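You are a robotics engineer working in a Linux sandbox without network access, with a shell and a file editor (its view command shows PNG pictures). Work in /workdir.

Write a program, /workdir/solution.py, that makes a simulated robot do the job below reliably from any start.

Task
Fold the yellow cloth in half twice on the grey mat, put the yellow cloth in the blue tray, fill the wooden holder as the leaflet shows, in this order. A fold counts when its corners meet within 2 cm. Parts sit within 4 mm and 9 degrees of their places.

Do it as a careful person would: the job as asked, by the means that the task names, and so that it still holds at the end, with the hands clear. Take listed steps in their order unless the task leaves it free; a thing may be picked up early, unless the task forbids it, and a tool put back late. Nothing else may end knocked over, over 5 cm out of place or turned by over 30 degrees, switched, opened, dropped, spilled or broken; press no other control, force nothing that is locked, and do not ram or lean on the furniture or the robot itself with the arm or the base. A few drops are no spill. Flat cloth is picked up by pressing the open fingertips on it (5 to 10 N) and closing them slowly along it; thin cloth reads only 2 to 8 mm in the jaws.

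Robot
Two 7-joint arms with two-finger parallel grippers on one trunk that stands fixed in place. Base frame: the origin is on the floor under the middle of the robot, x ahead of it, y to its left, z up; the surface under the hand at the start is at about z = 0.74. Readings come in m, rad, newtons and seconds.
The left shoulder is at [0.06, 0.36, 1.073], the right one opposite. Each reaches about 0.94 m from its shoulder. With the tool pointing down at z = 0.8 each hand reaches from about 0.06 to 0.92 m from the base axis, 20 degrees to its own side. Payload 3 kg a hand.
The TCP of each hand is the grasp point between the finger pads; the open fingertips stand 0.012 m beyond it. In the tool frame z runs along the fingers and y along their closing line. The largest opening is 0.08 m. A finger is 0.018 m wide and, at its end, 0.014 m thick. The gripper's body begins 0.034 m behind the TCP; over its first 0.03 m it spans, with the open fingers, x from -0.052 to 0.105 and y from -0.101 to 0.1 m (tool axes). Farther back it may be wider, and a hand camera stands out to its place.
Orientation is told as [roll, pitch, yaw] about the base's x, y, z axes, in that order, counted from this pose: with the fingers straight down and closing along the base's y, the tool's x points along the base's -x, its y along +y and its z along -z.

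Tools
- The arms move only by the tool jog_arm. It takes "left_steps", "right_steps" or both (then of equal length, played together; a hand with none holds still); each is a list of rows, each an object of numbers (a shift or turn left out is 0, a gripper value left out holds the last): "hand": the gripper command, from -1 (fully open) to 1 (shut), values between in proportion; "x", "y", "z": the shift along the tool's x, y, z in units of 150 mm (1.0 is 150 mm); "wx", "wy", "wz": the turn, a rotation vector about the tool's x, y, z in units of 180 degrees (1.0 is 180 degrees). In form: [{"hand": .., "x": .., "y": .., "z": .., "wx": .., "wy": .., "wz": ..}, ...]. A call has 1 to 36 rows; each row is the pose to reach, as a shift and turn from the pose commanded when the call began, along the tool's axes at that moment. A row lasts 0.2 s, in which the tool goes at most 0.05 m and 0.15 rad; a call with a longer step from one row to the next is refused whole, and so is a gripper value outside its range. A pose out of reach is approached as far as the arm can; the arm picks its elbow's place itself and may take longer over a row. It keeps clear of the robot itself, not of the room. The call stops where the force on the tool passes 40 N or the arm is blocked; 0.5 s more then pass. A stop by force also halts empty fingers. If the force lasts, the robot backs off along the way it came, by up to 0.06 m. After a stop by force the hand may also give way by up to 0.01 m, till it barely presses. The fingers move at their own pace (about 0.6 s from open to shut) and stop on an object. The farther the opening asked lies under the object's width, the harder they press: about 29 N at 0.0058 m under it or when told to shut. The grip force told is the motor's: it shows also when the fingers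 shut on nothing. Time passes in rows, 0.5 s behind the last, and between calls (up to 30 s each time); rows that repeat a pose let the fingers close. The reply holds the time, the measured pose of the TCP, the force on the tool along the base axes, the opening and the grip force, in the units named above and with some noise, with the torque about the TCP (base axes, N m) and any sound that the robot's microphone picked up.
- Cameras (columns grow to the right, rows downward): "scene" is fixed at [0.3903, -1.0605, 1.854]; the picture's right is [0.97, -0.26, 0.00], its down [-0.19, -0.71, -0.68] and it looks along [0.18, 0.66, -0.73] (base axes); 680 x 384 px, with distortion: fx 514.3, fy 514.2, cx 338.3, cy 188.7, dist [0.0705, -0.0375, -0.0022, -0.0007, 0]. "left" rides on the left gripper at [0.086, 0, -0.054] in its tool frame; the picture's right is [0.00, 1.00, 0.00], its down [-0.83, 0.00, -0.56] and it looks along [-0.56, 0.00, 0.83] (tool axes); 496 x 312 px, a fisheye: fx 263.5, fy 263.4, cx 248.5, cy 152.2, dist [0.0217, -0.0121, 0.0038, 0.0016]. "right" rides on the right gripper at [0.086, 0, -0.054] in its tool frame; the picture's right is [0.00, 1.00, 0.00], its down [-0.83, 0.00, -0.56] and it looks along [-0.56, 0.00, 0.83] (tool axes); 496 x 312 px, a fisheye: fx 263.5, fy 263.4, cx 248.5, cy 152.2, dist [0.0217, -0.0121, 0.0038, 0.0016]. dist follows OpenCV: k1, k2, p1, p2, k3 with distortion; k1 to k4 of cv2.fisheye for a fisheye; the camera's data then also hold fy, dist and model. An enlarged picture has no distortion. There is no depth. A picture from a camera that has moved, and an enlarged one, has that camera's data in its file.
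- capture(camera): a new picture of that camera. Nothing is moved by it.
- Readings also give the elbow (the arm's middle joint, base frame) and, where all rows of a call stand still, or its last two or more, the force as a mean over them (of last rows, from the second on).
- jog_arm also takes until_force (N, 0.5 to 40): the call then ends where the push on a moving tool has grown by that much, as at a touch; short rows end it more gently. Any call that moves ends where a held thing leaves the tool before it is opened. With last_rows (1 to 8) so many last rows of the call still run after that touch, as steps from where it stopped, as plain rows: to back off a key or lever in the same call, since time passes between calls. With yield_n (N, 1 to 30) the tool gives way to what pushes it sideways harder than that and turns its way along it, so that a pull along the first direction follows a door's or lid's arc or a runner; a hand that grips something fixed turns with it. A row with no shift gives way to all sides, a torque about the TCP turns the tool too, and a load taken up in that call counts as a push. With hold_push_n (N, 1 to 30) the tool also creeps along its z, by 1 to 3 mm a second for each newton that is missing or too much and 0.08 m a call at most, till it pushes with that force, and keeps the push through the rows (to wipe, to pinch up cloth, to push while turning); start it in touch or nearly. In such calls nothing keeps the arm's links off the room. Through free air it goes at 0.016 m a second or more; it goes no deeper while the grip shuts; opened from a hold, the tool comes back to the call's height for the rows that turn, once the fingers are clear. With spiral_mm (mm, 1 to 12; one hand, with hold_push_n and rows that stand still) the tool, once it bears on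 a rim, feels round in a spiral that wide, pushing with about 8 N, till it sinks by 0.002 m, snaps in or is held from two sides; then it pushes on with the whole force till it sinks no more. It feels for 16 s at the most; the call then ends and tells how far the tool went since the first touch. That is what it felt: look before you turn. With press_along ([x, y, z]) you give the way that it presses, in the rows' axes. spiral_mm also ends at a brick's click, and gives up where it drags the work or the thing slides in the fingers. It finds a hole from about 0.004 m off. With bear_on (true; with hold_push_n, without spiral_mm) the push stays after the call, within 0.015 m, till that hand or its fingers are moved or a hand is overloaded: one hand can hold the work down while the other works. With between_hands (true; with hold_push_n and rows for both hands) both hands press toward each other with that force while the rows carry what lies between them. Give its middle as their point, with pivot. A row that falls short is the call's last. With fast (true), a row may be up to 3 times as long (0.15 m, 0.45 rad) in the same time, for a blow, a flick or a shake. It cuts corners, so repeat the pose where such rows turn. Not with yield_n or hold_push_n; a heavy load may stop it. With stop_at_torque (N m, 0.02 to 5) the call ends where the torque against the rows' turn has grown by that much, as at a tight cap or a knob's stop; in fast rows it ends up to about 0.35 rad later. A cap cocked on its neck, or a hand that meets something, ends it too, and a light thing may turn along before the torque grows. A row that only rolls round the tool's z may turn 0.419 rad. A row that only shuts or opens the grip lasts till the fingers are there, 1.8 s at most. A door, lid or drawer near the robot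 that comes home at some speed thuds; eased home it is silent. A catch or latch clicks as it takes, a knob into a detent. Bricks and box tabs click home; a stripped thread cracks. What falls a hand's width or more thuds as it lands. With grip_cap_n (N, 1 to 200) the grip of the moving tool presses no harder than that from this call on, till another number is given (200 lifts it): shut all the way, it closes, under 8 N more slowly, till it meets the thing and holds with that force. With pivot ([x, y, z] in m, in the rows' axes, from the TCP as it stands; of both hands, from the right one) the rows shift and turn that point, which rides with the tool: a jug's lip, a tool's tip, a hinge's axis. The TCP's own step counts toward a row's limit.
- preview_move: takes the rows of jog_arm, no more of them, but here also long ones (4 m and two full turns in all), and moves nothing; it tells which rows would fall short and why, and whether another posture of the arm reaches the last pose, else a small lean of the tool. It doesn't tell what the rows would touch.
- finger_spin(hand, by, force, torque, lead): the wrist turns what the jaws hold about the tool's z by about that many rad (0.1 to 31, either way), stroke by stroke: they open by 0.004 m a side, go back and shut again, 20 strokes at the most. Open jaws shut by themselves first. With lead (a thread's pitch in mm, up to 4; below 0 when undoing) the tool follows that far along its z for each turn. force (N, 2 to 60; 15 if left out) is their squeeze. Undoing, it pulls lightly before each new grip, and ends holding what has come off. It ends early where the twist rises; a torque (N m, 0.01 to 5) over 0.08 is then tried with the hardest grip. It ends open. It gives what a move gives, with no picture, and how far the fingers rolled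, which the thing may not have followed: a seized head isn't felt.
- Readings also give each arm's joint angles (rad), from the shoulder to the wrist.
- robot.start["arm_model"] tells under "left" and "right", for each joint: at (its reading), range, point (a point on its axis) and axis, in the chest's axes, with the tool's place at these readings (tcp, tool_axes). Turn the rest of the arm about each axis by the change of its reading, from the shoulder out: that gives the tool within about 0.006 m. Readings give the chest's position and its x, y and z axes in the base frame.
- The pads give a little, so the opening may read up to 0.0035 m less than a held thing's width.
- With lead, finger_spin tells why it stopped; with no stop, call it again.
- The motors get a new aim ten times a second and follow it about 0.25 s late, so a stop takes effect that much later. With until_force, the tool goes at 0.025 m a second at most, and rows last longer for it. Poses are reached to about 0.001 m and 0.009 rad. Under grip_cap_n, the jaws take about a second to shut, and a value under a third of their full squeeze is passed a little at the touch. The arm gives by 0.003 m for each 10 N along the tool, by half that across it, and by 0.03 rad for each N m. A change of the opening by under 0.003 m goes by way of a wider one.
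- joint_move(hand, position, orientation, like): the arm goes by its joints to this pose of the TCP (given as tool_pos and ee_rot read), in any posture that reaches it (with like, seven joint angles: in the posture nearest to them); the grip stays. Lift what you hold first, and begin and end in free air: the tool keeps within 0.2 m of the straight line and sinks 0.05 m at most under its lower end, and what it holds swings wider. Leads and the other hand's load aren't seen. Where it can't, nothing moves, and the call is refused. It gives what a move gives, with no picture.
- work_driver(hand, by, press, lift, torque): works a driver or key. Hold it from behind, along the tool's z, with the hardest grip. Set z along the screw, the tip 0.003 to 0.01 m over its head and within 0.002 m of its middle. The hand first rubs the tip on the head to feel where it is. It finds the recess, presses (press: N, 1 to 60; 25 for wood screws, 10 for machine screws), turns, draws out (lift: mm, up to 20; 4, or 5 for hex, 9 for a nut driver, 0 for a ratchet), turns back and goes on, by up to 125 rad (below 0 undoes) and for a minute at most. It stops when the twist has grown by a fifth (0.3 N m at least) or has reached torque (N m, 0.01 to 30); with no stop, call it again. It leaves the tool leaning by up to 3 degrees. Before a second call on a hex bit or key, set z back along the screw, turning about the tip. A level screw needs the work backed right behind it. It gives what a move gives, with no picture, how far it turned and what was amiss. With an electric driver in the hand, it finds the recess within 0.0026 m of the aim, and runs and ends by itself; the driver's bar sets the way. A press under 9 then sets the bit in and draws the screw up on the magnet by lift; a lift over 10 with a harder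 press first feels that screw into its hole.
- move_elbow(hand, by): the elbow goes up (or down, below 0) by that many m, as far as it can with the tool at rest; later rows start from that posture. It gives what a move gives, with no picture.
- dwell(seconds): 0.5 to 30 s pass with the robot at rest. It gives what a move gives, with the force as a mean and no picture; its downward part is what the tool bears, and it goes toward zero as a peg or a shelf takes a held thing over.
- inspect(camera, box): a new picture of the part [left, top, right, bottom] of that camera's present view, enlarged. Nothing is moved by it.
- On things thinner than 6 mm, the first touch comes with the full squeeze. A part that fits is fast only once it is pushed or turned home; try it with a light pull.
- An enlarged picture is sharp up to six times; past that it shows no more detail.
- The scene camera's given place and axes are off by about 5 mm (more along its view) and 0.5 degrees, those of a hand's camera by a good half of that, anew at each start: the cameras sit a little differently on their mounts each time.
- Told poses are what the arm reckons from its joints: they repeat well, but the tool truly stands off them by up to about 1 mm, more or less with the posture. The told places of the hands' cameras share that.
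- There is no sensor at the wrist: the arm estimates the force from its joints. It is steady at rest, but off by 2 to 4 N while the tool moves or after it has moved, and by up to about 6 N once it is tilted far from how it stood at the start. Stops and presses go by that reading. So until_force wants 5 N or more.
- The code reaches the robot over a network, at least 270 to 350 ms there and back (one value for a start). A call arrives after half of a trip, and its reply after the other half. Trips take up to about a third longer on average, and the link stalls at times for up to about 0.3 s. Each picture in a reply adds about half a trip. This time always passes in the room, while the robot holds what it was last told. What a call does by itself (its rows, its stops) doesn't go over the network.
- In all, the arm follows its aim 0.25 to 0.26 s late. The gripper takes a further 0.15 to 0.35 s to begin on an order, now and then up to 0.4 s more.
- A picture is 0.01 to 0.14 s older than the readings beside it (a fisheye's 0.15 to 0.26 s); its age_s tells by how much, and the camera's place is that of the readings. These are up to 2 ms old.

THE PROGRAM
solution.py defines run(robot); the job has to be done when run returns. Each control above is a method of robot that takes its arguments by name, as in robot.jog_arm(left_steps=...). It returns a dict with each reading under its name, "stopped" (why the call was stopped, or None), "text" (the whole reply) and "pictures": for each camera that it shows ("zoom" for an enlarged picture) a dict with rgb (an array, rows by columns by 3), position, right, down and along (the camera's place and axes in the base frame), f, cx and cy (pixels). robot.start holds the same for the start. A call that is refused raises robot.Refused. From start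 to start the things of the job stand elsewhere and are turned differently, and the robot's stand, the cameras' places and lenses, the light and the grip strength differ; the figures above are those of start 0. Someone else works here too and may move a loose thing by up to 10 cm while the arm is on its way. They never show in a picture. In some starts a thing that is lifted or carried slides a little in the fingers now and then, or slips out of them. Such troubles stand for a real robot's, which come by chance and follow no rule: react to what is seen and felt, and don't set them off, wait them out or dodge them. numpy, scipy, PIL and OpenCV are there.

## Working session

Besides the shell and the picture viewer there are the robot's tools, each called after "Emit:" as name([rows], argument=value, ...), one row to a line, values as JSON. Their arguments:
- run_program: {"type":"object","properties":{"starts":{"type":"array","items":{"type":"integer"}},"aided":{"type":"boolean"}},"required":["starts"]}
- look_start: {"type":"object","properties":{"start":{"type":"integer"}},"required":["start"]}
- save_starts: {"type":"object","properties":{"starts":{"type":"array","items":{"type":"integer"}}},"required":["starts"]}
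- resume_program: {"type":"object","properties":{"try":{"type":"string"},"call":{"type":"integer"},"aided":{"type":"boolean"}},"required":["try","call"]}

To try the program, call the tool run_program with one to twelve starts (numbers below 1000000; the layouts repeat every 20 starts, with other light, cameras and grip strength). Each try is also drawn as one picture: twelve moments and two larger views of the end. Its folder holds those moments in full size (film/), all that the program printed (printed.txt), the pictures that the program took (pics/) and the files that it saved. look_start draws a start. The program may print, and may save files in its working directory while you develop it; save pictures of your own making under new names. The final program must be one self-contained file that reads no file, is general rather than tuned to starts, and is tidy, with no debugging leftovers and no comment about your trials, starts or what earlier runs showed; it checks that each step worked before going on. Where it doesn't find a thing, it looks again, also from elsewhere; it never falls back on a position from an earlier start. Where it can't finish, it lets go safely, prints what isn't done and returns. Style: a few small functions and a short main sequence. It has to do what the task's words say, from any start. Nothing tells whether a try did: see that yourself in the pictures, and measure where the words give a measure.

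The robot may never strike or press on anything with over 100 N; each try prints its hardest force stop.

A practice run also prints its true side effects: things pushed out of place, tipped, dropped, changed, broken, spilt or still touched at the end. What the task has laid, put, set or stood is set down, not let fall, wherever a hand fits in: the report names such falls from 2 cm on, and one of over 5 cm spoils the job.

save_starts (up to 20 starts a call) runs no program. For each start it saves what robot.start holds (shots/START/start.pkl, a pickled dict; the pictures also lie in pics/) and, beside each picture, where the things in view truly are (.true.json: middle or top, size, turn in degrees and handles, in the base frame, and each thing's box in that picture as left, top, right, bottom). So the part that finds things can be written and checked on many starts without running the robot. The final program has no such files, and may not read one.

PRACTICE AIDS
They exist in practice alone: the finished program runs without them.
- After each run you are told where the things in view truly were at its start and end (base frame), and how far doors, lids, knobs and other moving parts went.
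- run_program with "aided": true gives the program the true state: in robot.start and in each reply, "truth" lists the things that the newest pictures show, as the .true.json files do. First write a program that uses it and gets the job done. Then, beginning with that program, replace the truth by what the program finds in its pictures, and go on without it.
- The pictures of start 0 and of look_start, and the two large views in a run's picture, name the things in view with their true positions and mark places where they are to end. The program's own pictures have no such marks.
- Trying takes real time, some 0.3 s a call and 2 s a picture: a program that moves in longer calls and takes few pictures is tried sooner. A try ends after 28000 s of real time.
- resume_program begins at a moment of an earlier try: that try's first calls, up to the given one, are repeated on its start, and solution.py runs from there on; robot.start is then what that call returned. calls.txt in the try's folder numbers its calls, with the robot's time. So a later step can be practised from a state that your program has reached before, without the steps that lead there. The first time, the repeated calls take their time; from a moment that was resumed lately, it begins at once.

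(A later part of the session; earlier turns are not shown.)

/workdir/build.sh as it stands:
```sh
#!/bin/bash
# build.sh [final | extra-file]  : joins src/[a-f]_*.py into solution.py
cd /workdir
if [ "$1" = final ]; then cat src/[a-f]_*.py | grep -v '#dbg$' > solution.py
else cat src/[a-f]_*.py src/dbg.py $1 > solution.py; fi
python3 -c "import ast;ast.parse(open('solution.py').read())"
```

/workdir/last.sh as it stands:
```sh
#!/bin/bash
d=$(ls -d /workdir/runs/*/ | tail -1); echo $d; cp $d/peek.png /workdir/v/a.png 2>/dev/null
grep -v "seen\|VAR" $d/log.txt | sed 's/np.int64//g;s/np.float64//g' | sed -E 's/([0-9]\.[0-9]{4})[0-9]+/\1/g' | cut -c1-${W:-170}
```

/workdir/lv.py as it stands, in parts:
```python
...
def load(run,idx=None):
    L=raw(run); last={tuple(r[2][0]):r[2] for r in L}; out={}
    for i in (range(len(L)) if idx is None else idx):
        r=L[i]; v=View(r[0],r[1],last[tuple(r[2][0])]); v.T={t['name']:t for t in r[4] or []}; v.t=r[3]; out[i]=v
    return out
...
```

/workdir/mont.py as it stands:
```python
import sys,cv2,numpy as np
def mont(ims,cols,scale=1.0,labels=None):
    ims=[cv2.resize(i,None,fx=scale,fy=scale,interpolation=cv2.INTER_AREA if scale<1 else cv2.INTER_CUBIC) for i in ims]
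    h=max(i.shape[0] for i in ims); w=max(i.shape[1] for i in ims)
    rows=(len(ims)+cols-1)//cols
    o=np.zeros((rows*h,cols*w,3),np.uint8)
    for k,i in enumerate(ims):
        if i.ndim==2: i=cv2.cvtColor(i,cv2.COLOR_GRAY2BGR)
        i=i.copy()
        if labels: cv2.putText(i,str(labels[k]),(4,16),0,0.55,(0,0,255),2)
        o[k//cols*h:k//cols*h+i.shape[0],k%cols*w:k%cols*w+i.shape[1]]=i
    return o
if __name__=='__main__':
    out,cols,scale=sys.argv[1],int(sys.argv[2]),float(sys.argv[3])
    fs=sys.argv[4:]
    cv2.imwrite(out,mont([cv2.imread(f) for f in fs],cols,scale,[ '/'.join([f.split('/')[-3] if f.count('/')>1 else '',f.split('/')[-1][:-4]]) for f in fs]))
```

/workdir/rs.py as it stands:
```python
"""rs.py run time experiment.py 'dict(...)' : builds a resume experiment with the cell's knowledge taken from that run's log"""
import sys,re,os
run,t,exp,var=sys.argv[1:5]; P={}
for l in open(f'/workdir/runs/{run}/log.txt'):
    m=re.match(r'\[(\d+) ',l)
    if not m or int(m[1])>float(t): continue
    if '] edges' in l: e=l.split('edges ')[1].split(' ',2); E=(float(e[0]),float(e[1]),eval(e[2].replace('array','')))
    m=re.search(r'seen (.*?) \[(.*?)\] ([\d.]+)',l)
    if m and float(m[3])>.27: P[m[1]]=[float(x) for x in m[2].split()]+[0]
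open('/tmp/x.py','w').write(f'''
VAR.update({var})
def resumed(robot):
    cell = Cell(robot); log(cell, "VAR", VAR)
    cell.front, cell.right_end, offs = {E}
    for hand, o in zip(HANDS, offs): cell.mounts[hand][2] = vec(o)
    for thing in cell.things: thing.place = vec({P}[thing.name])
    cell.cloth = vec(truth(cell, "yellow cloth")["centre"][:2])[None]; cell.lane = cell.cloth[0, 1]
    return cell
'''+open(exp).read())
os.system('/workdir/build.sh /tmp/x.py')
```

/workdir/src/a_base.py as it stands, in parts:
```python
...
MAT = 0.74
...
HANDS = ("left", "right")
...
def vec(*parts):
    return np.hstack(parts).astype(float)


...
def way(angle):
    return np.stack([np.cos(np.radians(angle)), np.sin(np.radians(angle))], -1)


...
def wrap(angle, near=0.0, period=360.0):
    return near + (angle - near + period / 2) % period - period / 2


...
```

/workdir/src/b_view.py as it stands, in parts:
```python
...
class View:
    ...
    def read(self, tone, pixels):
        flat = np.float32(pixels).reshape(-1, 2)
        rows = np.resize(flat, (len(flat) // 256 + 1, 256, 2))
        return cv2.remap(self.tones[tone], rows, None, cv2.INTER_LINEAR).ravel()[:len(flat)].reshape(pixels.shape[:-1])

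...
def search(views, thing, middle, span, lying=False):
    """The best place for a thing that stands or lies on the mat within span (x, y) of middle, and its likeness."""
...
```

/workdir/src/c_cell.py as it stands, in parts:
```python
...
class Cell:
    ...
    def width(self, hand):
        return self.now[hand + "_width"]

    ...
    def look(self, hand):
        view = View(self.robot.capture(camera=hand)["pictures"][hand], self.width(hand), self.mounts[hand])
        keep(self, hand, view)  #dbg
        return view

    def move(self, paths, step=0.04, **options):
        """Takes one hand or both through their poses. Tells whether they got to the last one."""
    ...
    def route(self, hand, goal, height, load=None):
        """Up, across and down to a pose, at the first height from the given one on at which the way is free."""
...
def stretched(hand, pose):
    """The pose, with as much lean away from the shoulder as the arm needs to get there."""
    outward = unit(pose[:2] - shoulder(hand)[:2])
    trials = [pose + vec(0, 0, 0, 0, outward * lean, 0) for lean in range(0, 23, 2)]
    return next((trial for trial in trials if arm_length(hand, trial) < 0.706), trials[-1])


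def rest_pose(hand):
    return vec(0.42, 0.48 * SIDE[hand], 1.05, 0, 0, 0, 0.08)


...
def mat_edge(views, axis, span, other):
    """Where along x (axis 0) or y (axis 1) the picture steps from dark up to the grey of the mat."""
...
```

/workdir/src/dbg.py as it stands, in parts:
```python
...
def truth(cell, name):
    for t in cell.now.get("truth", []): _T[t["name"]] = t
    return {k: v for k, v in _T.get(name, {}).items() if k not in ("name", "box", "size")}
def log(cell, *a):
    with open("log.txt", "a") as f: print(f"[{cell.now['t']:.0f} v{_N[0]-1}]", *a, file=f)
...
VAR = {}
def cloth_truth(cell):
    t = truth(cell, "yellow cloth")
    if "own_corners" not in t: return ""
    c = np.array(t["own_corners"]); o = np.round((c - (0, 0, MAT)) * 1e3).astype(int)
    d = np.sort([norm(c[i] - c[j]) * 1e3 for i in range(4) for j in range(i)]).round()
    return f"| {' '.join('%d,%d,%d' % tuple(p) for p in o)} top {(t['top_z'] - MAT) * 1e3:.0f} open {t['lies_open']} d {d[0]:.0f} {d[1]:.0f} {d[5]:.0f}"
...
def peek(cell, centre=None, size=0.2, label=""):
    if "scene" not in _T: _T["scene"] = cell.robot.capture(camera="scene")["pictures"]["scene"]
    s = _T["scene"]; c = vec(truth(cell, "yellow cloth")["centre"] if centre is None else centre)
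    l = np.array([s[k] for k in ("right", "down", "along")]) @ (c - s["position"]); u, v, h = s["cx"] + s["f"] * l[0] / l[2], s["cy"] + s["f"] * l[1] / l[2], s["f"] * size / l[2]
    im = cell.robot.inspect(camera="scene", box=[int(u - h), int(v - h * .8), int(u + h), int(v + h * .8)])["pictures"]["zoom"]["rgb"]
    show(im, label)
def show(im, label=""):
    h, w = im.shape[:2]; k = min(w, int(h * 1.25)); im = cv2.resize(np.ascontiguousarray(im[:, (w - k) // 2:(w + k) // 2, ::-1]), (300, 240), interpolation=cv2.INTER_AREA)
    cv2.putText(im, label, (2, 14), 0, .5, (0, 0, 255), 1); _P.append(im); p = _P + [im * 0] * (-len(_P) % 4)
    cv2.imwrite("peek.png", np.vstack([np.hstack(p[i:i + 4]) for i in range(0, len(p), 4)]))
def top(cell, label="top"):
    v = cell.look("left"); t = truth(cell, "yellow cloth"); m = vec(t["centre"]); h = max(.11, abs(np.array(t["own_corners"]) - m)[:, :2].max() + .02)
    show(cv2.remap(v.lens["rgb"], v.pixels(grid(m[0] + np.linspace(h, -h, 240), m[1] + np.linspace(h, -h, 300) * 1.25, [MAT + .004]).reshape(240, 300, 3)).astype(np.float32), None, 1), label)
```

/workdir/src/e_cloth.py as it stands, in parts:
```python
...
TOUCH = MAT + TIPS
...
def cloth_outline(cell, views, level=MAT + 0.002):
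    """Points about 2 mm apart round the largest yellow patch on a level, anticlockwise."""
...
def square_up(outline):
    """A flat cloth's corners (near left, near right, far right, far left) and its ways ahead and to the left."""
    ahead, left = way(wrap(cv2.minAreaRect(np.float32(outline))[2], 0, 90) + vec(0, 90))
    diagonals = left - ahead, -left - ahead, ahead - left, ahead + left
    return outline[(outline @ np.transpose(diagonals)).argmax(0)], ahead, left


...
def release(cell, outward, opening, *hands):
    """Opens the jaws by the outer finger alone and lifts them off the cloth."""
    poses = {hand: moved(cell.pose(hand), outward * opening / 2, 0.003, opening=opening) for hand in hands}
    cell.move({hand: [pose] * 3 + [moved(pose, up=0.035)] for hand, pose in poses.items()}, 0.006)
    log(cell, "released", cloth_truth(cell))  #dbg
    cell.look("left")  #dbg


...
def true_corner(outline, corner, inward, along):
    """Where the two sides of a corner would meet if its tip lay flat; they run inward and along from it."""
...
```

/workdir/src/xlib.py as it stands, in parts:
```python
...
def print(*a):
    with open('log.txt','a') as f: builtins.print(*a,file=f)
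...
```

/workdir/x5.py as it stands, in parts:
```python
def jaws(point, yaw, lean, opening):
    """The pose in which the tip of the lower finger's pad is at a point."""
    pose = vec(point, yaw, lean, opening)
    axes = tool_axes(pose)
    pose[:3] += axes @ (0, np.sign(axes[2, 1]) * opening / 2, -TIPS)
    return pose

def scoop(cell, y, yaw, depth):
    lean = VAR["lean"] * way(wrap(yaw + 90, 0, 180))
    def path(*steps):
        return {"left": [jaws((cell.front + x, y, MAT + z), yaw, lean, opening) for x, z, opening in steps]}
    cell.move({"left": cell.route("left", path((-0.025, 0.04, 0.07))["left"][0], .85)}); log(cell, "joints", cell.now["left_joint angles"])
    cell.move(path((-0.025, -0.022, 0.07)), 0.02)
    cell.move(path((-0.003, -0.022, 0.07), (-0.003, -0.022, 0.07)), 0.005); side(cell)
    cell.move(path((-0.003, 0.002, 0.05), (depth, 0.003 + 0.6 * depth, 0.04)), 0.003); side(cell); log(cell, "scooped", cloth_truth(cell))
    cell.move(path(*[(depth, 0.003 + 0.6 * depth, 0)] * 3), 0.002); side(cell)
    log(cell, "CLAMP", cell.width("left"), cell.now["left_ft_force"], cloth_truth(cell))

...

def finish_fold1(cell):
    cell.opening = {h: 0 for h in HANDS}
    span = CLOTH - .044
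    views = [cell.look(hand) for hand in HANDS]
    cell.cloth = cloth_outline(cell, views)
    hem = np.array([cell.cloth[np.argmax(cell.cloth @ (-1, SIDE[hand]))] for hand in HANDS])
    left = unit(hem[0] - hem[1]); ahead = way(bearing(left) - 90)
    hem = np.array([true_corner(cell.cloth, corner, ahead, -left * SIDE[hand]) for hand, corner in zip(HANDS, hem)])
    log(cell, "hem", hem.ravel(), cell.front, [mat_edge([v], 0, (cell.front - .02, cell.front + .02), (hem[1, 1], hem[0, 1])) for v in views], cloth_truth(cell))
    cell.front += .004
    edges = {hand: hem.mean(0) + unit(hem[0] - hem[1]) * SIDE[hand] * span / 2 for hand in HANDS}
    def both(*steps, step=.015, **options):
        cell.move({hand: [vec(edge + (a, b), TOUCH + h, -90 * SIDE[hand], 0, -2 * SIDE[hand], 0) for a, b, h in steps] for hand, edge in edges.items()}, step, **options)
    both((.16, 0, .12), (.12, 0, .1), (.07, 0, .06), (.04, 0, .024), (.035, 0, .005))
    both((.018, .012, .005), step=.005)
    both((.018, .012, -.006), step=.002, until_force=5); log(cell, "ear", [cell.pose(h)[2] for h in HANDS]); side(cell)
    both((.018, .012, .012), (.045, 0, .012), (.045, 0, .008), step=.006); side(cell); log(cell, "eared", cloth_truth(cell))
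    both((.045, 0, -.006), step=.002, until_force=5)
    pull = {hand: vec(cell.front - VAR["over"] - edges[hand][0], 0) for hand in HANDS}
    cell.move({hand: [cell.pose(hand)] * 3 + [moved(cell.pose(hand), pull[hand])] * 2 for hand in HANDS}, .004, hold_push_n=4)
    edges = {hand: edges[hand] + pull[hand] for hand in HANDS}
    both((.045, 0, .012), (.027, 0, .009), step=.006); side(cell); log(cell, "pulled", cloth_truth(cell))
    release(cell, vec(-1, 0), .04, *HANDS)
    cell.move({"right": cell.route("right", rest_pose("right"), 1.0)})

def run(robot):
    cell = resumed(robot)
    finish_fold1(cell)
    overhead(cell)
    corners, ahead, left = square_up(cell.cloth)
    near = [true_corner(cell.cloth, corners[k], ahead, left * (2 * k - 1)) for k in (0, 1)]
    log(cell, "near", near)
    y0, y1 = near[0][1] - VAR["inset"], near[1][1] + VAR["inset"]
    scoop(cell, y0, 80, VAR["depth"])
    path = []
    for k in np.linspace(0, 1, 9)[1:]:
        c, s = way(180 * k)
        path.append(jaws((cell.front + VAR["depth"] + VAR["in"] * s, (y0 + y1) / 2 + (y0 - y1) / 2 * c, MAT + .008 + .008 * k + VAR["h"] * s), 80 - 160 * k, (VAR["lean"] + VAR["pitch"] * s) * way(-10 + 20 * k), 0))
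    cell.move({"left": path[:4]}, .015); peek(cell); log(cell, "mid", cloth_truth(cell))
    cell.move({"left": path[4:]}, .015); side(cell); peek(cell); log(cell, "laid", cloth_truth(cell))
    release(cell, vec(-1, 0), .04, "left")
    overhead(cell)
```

View /workdir/v/a.png

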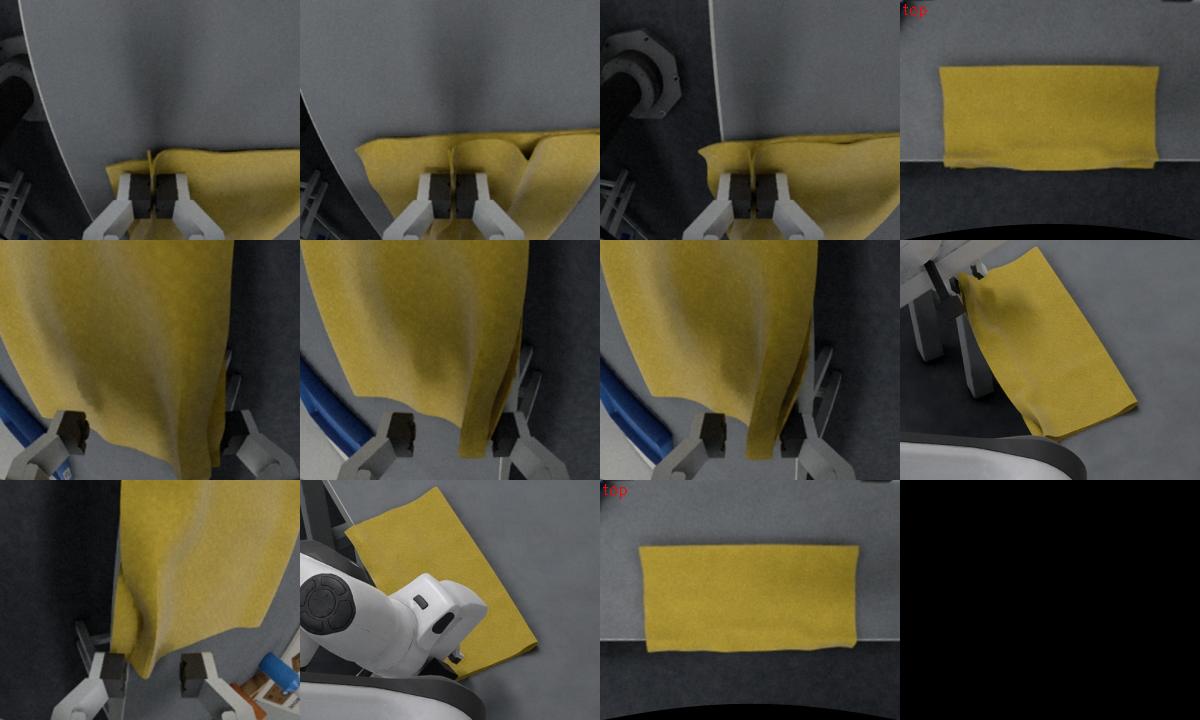

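```bash
cd /workdir; python3 - <<'E'
s=open('x5.py').read()
a=s.index('def scoop'); b=s.index('def finish_fold1')
s=s[:a]+'''def scoop(cell, hand, y, yaw, depth):
    lean = VAR["lean"] * way(wrap(yaw + 90, 0, 180))
    def path(*steps):
        return {hand: [jaws((cell.front + x, y, MAT + z), yaw, lean, opening) for x, z, opening in steps]}
    cell.move({hand: cell.route(hand, path((-0.025, -0.02, 0.07))[hand][0], .85)}); log(cell, "joints", cell.now[hand + "_joint angles"])
    cell.move(path((-0.003, -0.02, 0.07), (-0.003, -0.02, 0.07), (-0.003, 0.002, 0.05), (depth, 0.003 + 0.6 * depth, 0.04)), 0.004); side(cell, hand); log(cell, "scooped", cloth_truth(cell))
    cell.move(path(*[(depth, 0.003 + 0.6 * depth, 0)] * 3), 0.002); side(cell, hand)
    log(cell, "CLAMP", cell.width(hand), cell.now[hand + "_ft_force"], cloth_truth(cell))

def side(cell, hand="left"):
    show(cell.look(hand).lens["rgb"])

def overhead(cell, hand):
    x, y = truth(cell, "yellow cloth")["centre"][:2]; other = HANDS[hand == "left"]
    cell.move({hand: cell.route(hand, stretched(hand, vec(x, y, .98, 0, -15, 0, 0.08)), .9), other: cell.route(other, rest_pose(other), .9)})
    v = top(cell, hand); log(cell, "LOOK", cloth_truth(cell))
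    try: cell.cloth = cloth_outline(cell, [v])
    except Trouble: pass

'''+s[b:]
s=s.replace('; side(cell)\n    both((.018','\n    both((.018').replace('; side(cell); log(cell, "eared", cloth_truth(cell))','').replace('; side(cell); log(cell, "pulled", cloth_truth(cell))','')
s=s.replace('''    cell.move({"right": cell.route("right", rest_pose("right"), 1.0)})\n''','')
s=s[:s.index('def run(')]+'''def run(robot):
    cell = resumed(robot)
    finish_fold1(cell)
    overhead(cell, "right")
    corners, ahead, left = square_up(cell.cloth)
    near = [true_corner(cell.cloth, corners[k], ahead, left * (2 * k - 1)) for k in (0, 1)]
    log(cell, "near", near)
    y0, y1 = near[0][1] - VAR["inset"], near[1][1] + VAR["inset"]
    scoop(cell, "right", y0, 85, VAR["depth"])
    path = []
    for k in np.linspace(0, 1, 9)[1:]:
        c, s = way(180 * k)
        path.append(jaws((cell.front + VAR["depth"] + VAR["in"] * s, (y0 + y1) / 2 + (y0 - y1) / 2 * c, MAT + .008 + .004 * k + VAR["h"] * s), 85 - 160 * k, (VAR["lean"] - 10 * k + VAR["pitch"] * s) * way(-5 + 20 * k), 0))
    cell.move({"right": path[:4]}, .015); side(cell, "left"); log(cell, "mid", cloth_truth(cell))
    cell.move({"right": path[4:]}, .015); side(cell, "right"); log(cell, "laid", cloth_truth(cell))
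    release(cell, vec(-1, 0), .03, "right")
    overhead(cell, "left")
'''
open('x5.py','w').write(s)
s=open('src/dbg.py').read().replace('def top(cell, label="top"):\n    v = cell.look("left")','def top(cell, hand="left", label="top"):\n    v = cell.look(hand)')+'    return v\n'
open('src/dbg.py','w').write(s)
E
python3 rs.py 023_start2087 130 x5.py '{"lean":30,"over":.013,"inset":.014,"depth":.003,"in":.02,"h":.1,"pitch":15}'
```

```text
(no output)
```

Emit:
resume_program(try="023_start2087", call=66, aided=true)

```text
start 2087: the program ran to its end; ended at 194 s after 30 calls; force stops 0; side effects: none; picture: runs/029_start2087/film.png
truly, at the start (base frame, m): yellow cloth middle [0.714, 0.106, 0.758], its own corners [[0.72, 0.129, 0.743], [0.766, 0.077, 0.741], [0.625, 0.044, 0.741], [0.611, 0.206, 0.742]], 29% lying open; grey mat top [0.88, 0.045, 0.74], turned -90.0 degrees; cloth tray top [0.828, 0.415, 0.744], turned -122.0 degrees; finger cot jar middle [0.589, -0.444, 0.769], turned 74.0 degrees; cleaner bottle middle [0.813, -0.14, 0.79], turned 68.0 degrees; oil bottle middle [0.731, -0.443, 0.787], turned 56.0 degrees; dusting brush middle [0.674, -0.264, 0.787], turned -123.0 degrees; deburring stone middle [0.719, -0.153, 0.777], turned -35.0 degrees; blue tray middle [0.828, 0.415, 0.754], turned -122.0 degrees; wooden holder middle [0.805, -0.285, 0.754], turned -90.0 degrees
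truly, at the end (base frame, m): yellow cloth middle [0.574, 0.063, 0.746], its own corners [[0.499, -0.002, 0.725], [0.522, 0.008, 0.742], [0.519, -0.006, 0.732], [0.506, 0.004, 0.754]], 27% lying open; grey mat top [0.88, 0.045, 0.74], turned -90.0 degrees; cloth tray top [0.835, 0.419, 0.744], turned -119.0 degrees; finger cot jar middle [0.589, -0.444, 0.769], turned 74.0 degrees; cleaner bottle middle [0.813, -0.14, 0.79], turned 68.0 degrees; oil bottle middle [0.731, -0.443, 0.787], turned 56.0 degrees; dusting brush middle [0.674, -0.264, 0.787], turned -123.0 degrees; deburring stone middle [0.719, -0.153, 0.777], turned -35.0 degrees
```

```bash
cd /workdir && W=250 ./last.sh | tail -n +4
```

```text
[155 v1] released | 517,287,-4 528,0,4 519,-6,-6 517,282,-5 top 18 open 0.48 d 5 15 293
[161 v3] LOOK | 517,287,-4 528,0,4 519,-6,-6 517,282,-5 top 18 open 0.48 d 5 15 293
[161 v3] near [array([0.5176, 0.2881]), array([ 0.5184, -0.0076])]
[166 v3] joints [0.942, 1.155, 0.079, 1.147, -0.824, 0.749, 0.075]
[170 v4] scooped | 529,285,26 528,0,4 519,-6,-6 527,277,21 top 32 open 0.48 d 10 15 293
[174 v5] CLAMP 0.0037 [4.3, -1.4, 7.4] | 512,286,30 529,0,4 520,-6,-5 525,274,21 top 30 open 0.48 d 14 20 294
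[178 v5] LAG [[0.0, 0.001, 0.004, -0.181, 0.721, -0.254]] [] {'right': array([ 0.5453,  0.1396,  0.8592,  5.    , 39.8478,  3.4862,  0.    ])} [[1.143, 0.66, -0.379, 1.868, -1.037, 0.286, 1.761]]
[180 v6] mid | 537,152,130 529,0,5 520,-6,-5 541,140,117 top 130 open 0.33 d 15 18 209
[184 v7] laid | 532,5,46 525,7,3 518,-5,1 529,7,28 top 46 open 0.25 d 14 18 48
[188 v7] released | 499,-2,-15 522,8,2 519,-6,-8 506,4,14 top 27 open 0.27 d 17 20 30
[194 v9] LOOK | 499,-2,-15 522,8,2 519,-6,-8 506,4,14 top 27 open 0.27 d 17 20 30
```

View /workdir/v/a.png

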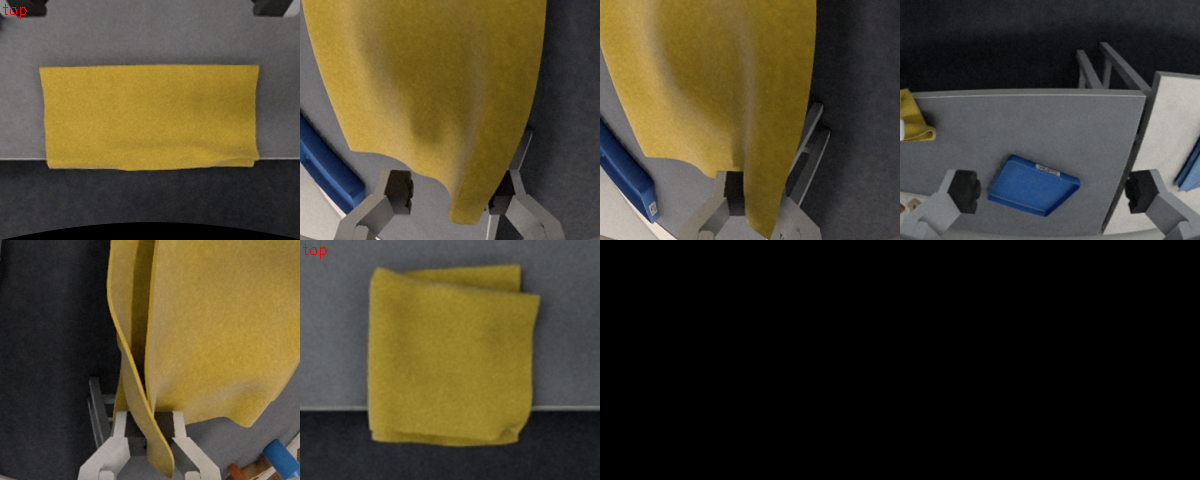

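```bash
cd /workdir; python3 - <<'E'
s=open('x5.py').read()
s=s.replace('0.003 + 0.6 * depth','0.009')
s=s.replace('cell.front + VAR["depth"] + VAR["in"] * s','cell.front + VAR["depth"] + VAR["more"] * k + VAR["in"] * s').replace('MAT + .008 + .004 * k','MAT + .009 + .001 * k')
s=s.replace('; side(cell, "left"); log(cell, "mid"','; log(cell, "mid"')
s+='''    stow2(cell)

def stow2(cell):
    near = cell.cloth[cell.cloth[:, 0] < cell.front + 0.03, 1]
    y = (near.min() + near.max()) / 2 - VAR["off"]
    scoop(cell, "left", y, -90, VAR["depth"])
    lift = (0.03, 0.08), (0.08, 0.125), (0.08, 0.18)
    cell.move({"left": [vec(cell.front + a, y, TOUCH + h, -90, 30, 0, 0) for a, h in lift]}, 0.015)
    log(cell, "lifted", cloth_truth(cell)); peek(cell, size=.13)
    yaw = wrap(cell.tray.place[3], 0, 90)
    inward = way(yaw)
    arc = [stretched("left", vec(cell.tray.place[:2] + inward * a, TOUCH + h, yaw - 90, inward * lean, 0)) for a, h, lean in ((0.05, 0.18, 30), (0.05, 0.135, 30), (0.01, 0.11, 30), (-0.04, 0.06, 25), (-0.06, 0.012, 18))]
    cell.move({"left": arc[:2]}, 0.015); peek(cell, size=.13)
    cell.move({"left": arc[2:]}, 0.015); side(cell)
    log(cell, "laid", cloth_truth(cell))
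    release(cell, -inward / 2, 0.03, "left")
    overhead(cell, "left"); peek(cell, size=.13)
'''
open('x5.py','w').write(s)
E
python3 rs.py 023_start2087 130 x5.py '{"lean":30,"over":.013,"inset":.014,"depth":.002,"in":.02,"h":.1,"pitch":15,"more":.008,"off":.015}'
```

```text
(no output)
```

Emit:
resume_program(try="023_start2087", call=66, aided=true)

```text
start 2087: the program ran to its end; ended at 235 s after 47 calls; force stops 0; side effects: none; picture: runs/030_start2087/film.png
truly, at the start (base frame, m): yellow cloth middle [0.714, 0.106, 0.758], its own corners [[0.72, 0.129, 0.743], [0.766, 0.077, 0.741], [0.625, 0.044, 0.741], [0.611, 0.206, 0.742]], 29% lying open; grey mat top [0.88, 0.045, 0.74], turned -90.0 degrees; cloth tray top [0.828, 0.415, 0.744], turned -122.0 degrees; finger cot jar middle [0.589, -0.444, 0.769], turned 74.0 degrees; cleaner bottle middle [0.813, -0.14, 0.79], turned 68.0 degrees; oil bottle middle [0.731, -0.443, 0.787], turned 56.0 degrees; dusting brush middle [0.674, -0.264, 0.787], turned -123.0 degrees; deburring stone middle [0.719, -0.153, 0.777], turned -35.0 degrees; blue tray middle [0.828, 0.415, 0.754], turned -122.0 degrees; wooden holder middle [0.805, -0.285, 0.754], turned -90.0 degrees
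truly, at the end (base frame, m): yellow cloth middle [0.823, 0.44, 0.75], its own corners [[0.721, 0.431, 0.763], [0.731, 0.422, 0.753], [0.731, 0.433, 0.745], [0.733, 0.421, 0.762]], 27% lying open; grey mat top [0.88, 0.045, 0.74], turned -90.0 degrees; cloth tray top [0.833, 0.42, 0.744], turned -119.0 degrees; finger cot jar middle [0.589, -0.444, 0.769], turned 74.0 degrees; cleaner bottle middle [0.813, -0.14, 0.79], turned 68.0 degrees; oil bottle middle [0.731, -0.443, 0.787], turned 56.0 degrees; dusting brush middle [0.674, -0.264, 0.787], turned -123.0 degrees; deburring stone middle [0.719, -0.153, 0.777], turned -35.0 degrees; blue tray middle [0.833, 0.42, 0.754], turned -119.0 degrees
```

```bash
cd /workdir && W=250 ./last.sh | tail -n +5
```

```text
[161 v3] LOOK | 518,288,-2 528,0,6 520,-6,-6 517,281,-3 top 19 open 0.48 d 7 16 294
[161 v3] near [array([0.5195, 0.2885]), array([ 0.518 , -0.0077])]
[166 v3] joints [0.942, 1.155, 0.075, 1.148, -0.826, 0.738, 0.084]
[170 v4] scooped | 526,283,33 528,0,6 520,-6,-6 529,276,29 top 33 open 0.49 d 9 16 292
[173 v5] CLAMP 0.003 [2.0, -2.0, 2.7] | 516,280,35 528,-1,5 519,-6,-5 524,282,24 top 35 open 0.48 d 14 14 289
[178 v5] mid | 537,141,132 528,-1,5 520,-7,-6 552,141,126 top 132 open 0.33 d 15 16 203
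[182 v6] laid | 531,7,41 525,8,3 518,-7,0 537,-2,27 top 41 open 0.25 d 17 18 45
[185 v6] released | 506,-2,23 524,8,4 518,-7,-5 523,-3,18 top 24 open 0.26 d 18 18 31
[191 v8] LOOK | 506,-2,23 524,8,4 518,-7,-5 523,-3,18 top 24 open 0.26 d 18 18 31
[196 v8] joints [0.072, 0.705, 0.478, 2.129, -1.887, 0.511, 0.595]
[200 v9] scooped | 516,-2,35 525,8,11 516,-5,9 540,-2,35 top 42 open 0.24 d 16 24 36
[204 v10] CLAMP 0.0041 [1.9, 2.2, 7.7] | 506,0,36 516,13,10 507,0,9 528,-1,32 top 42 open 0.24 d 16 22 31
[209 v10] lifted | 592,0,204 592,10,181 576,19,168 618,0,198 top 208 open 0.12 d 22 25 55
[221 v10] LAG [[-0.002, 0.001, -0.004, 0.262, -0.51, 0.14]] [] {'left': array([   0.7795,    0.4503,    0.764 , -121.7009,   15.3145,   -9.4587,    0.    ])} [[-0.81, 1.14, 0.77, 1.559, -0.855, 0.553, -1.881]]
[222 v11] laid | 740,414,46 741,424,19 738,437,5 754,405,37 top 50 open 0.24 d 19 19 48
[226 v11] LAG [[0.001, -0.001, 0.005, 0.002, 0.526, 0.085]] [] {'left': array([   0.7746,    0.4537,    0.8065, -121.9628,   15.8242,   -9.5989,    0.03  ])} [[-0.869, 1.075, 0.826, 1.62, -0.845, 0.599, -1.88]]
[227 v11] released | 721,431,23 731,422,13 731,433,5 733,421,22 top 26 open 0.27 d 9 14 21
[234 v13] LOOK | 721,431,23 731,422,13 731,433,5 733,421,22 top 26 open 0.27 d 9 14 21
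```

View /workdir/v/a.png

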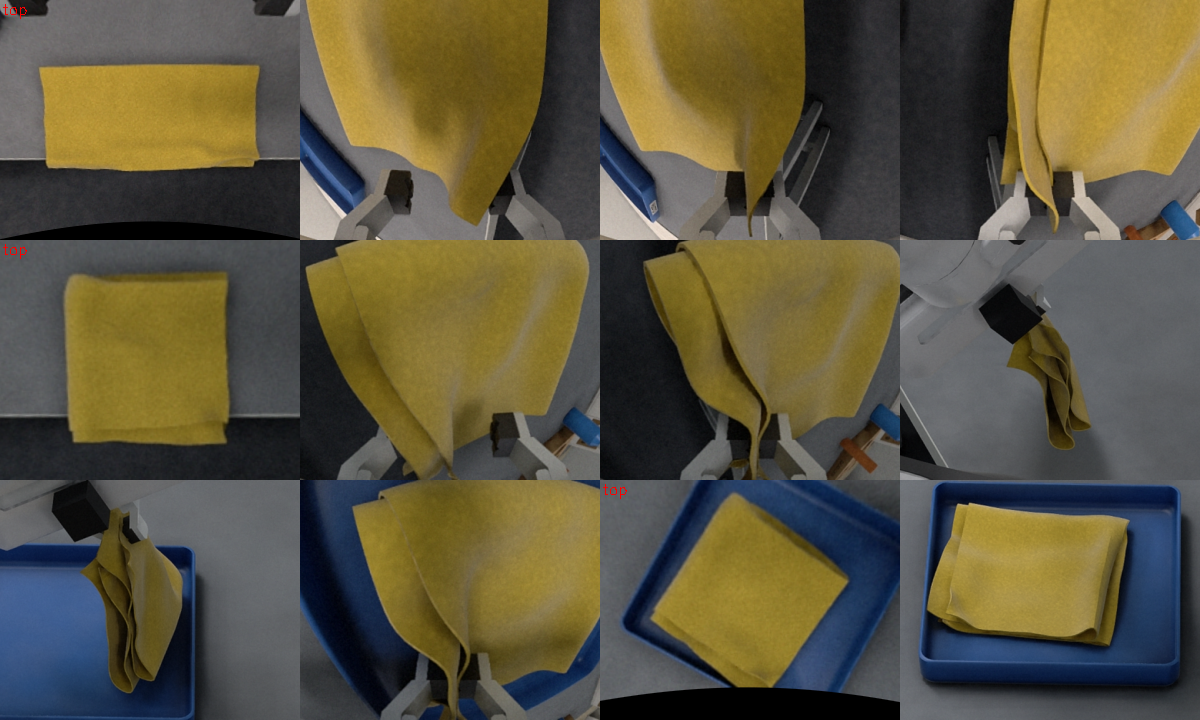

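```bash
cd /workdir; cat lv.py; cat > t8.py <<'E'
from lv import *
import glob,re
for d in sorted(glob.glob('runs/02[23]_*')):
    L=open(d+'/log.txt').read()
    f=float(re.search(r'edges ([\d.]+)',L)[1]); true=round((f-.03)/.05)*.05+.03
    idx=[int(m) for m in re.findall(r'v(\d+)\] (?:LOOK)',L)][:4]; dr=[int(m) for m in re.findall(r'v(\d+)\] (?:drawn)',L)][-1:]
    V=load(d[5:],idx+dr+[k-1 for k in dr]); out=[]
    for i in idx+dr+[k-1 for k in dr]:
        v=V[i]; y=v.T['yellow cloth']['centre'][1]
        out.append(round((mat_edge([v],0,(f-.02,f+.025),(y-.22,y+.22))-true)*1e3))
    print(d[-4:],round((f-true)*1e3),out)
E
python3 t8.py
```

```text
import pickle,glob,cv2,numpy as np,time,sys
from mont import mont
exec(''.join(open(f).read() for f in sorted(glob.glob('/workdir/src/[a-f]_*.py'))))
np.set_printoptions(precision=4,suppress=True,linewidth=200)
def log(cell,*a): pass
def seen(*a): pass
def truth(*a): return {}
def raw(run):
    f=open(glob.glob(f'/workdir/runs/{run}/views.pkl')[0],'rb'); L=[]
    while True:
        try: L.append(pickle.load(f))
        except EOFError: return L
def load(run,idx=None):
    L=raw(run); last={tuple(r[2][0]):r[2] for r in L}; out={}
    for i in (range(len(L)) if idx is None else idx):
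        r=L[i]; v=View(r[0],r[1],last[tuple(r[2][0])]); v.T={t['name']:t for t in r[4] or []}; v.t=r[3]; out[i]=v
    return out
def bgr(v): return cv2.cvtColor(v.lens['rgb'],cv2.COLOR_RGB2BGR)
def draw(im,v,thing,place,col=(255,0,255)):
    for _,p in thing.solids: cv2.polylines(im,[cv2.convexHull((v.pixels(placed(p,place))*16).round().astype(np.int32))],True,col,1,cv2.LINE_AA,4)
    return im
def shade(v):
    im=bgr(v); e=cv2.Canny((v.tones['clear']*255).astype(np.uint8),50,100); im[e>0]=(0,255,0); return im
if __name__=='__main__':
    ims=[];lab=[]
    for a in sys.argv[2:]:
        run,idx=a.split(':'); run=run.replace('/','_start')
        for i,v in load(run,[int(k) for k in idx.split(',')]).items(): ims.append(bgr(v)); lab.append(f'{a.split(":")[0]} v{i}')
    c=int(sys.argv[1]); cv2.imwrite('v/a.png',mont(ims,c,min(1,3.2/c),lab))
2036 0 [0, 0, 18, 0, 2, 0]Traceback (most recent call last):
  File "/workdir/t8.py", line 10, in <module>
    out.append(round((mat_edge([v],0,(f-.02,f+.025),(y-.22,y+.22))-true)*1e3))
                      ~~~~~~~~^^^^^^^^^^^^^^^^^^^^^^^^^^^^^^^^^^^^
  File "<string>", line 467, in mat_edge
    return umr_maximum(a, axis, None, out, keepdims, initial, where)
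ValueError: zero-size array to reduction operation maximum which has no identity
```

```bash
cd /workdir && sed -i 's/        out.append(round((mat_edge(\[v\],0,(f-.02,f+.025),(y-.22,y+.22))-true)\*1e3))/        try: out.append(round((mat_edge([v],0,(f-.02,f+.025),(y-.22,y+.22))-true)*1e3))\n        except ValueError: out.append(None)/' t8.py && python3 t8.py
```

```text
2036 0 [0, 0, 18, 0, 2, 0]
2042 -4 [None, None, None, 0, -2]
2044 -6 [None, None, 8, 0, -2, 2]
2047 -2 [2, 2, 0, 0, 0, 0]
2050 0 [0, 0, 16, 2, 2]
2059 -2 [0, 8, 0, -2, 0, 2]
2062 -6 [None, None, 2, 0, 4, 2]
2067 -6 [-2, -2, -2, -2, 2, 2]
2070 0 [2, 2, 2, 4, 0]
2076 -2 [-2, -2, 16, -2, 0, -2]
2079 -2 [2, 10, 2, 0, 2, 0]
2082 -6 [None, None, 12, 2, 2, 0]
2084 -6 [None, None, 12, 0, 2, 2]
2087 -4 [0, 0, 14, 0, 0, 0]
2102 -6 [None, None, None, 0, 2, 0]
2107 -6 [0, 0, 0, 0, 0, 0]
```

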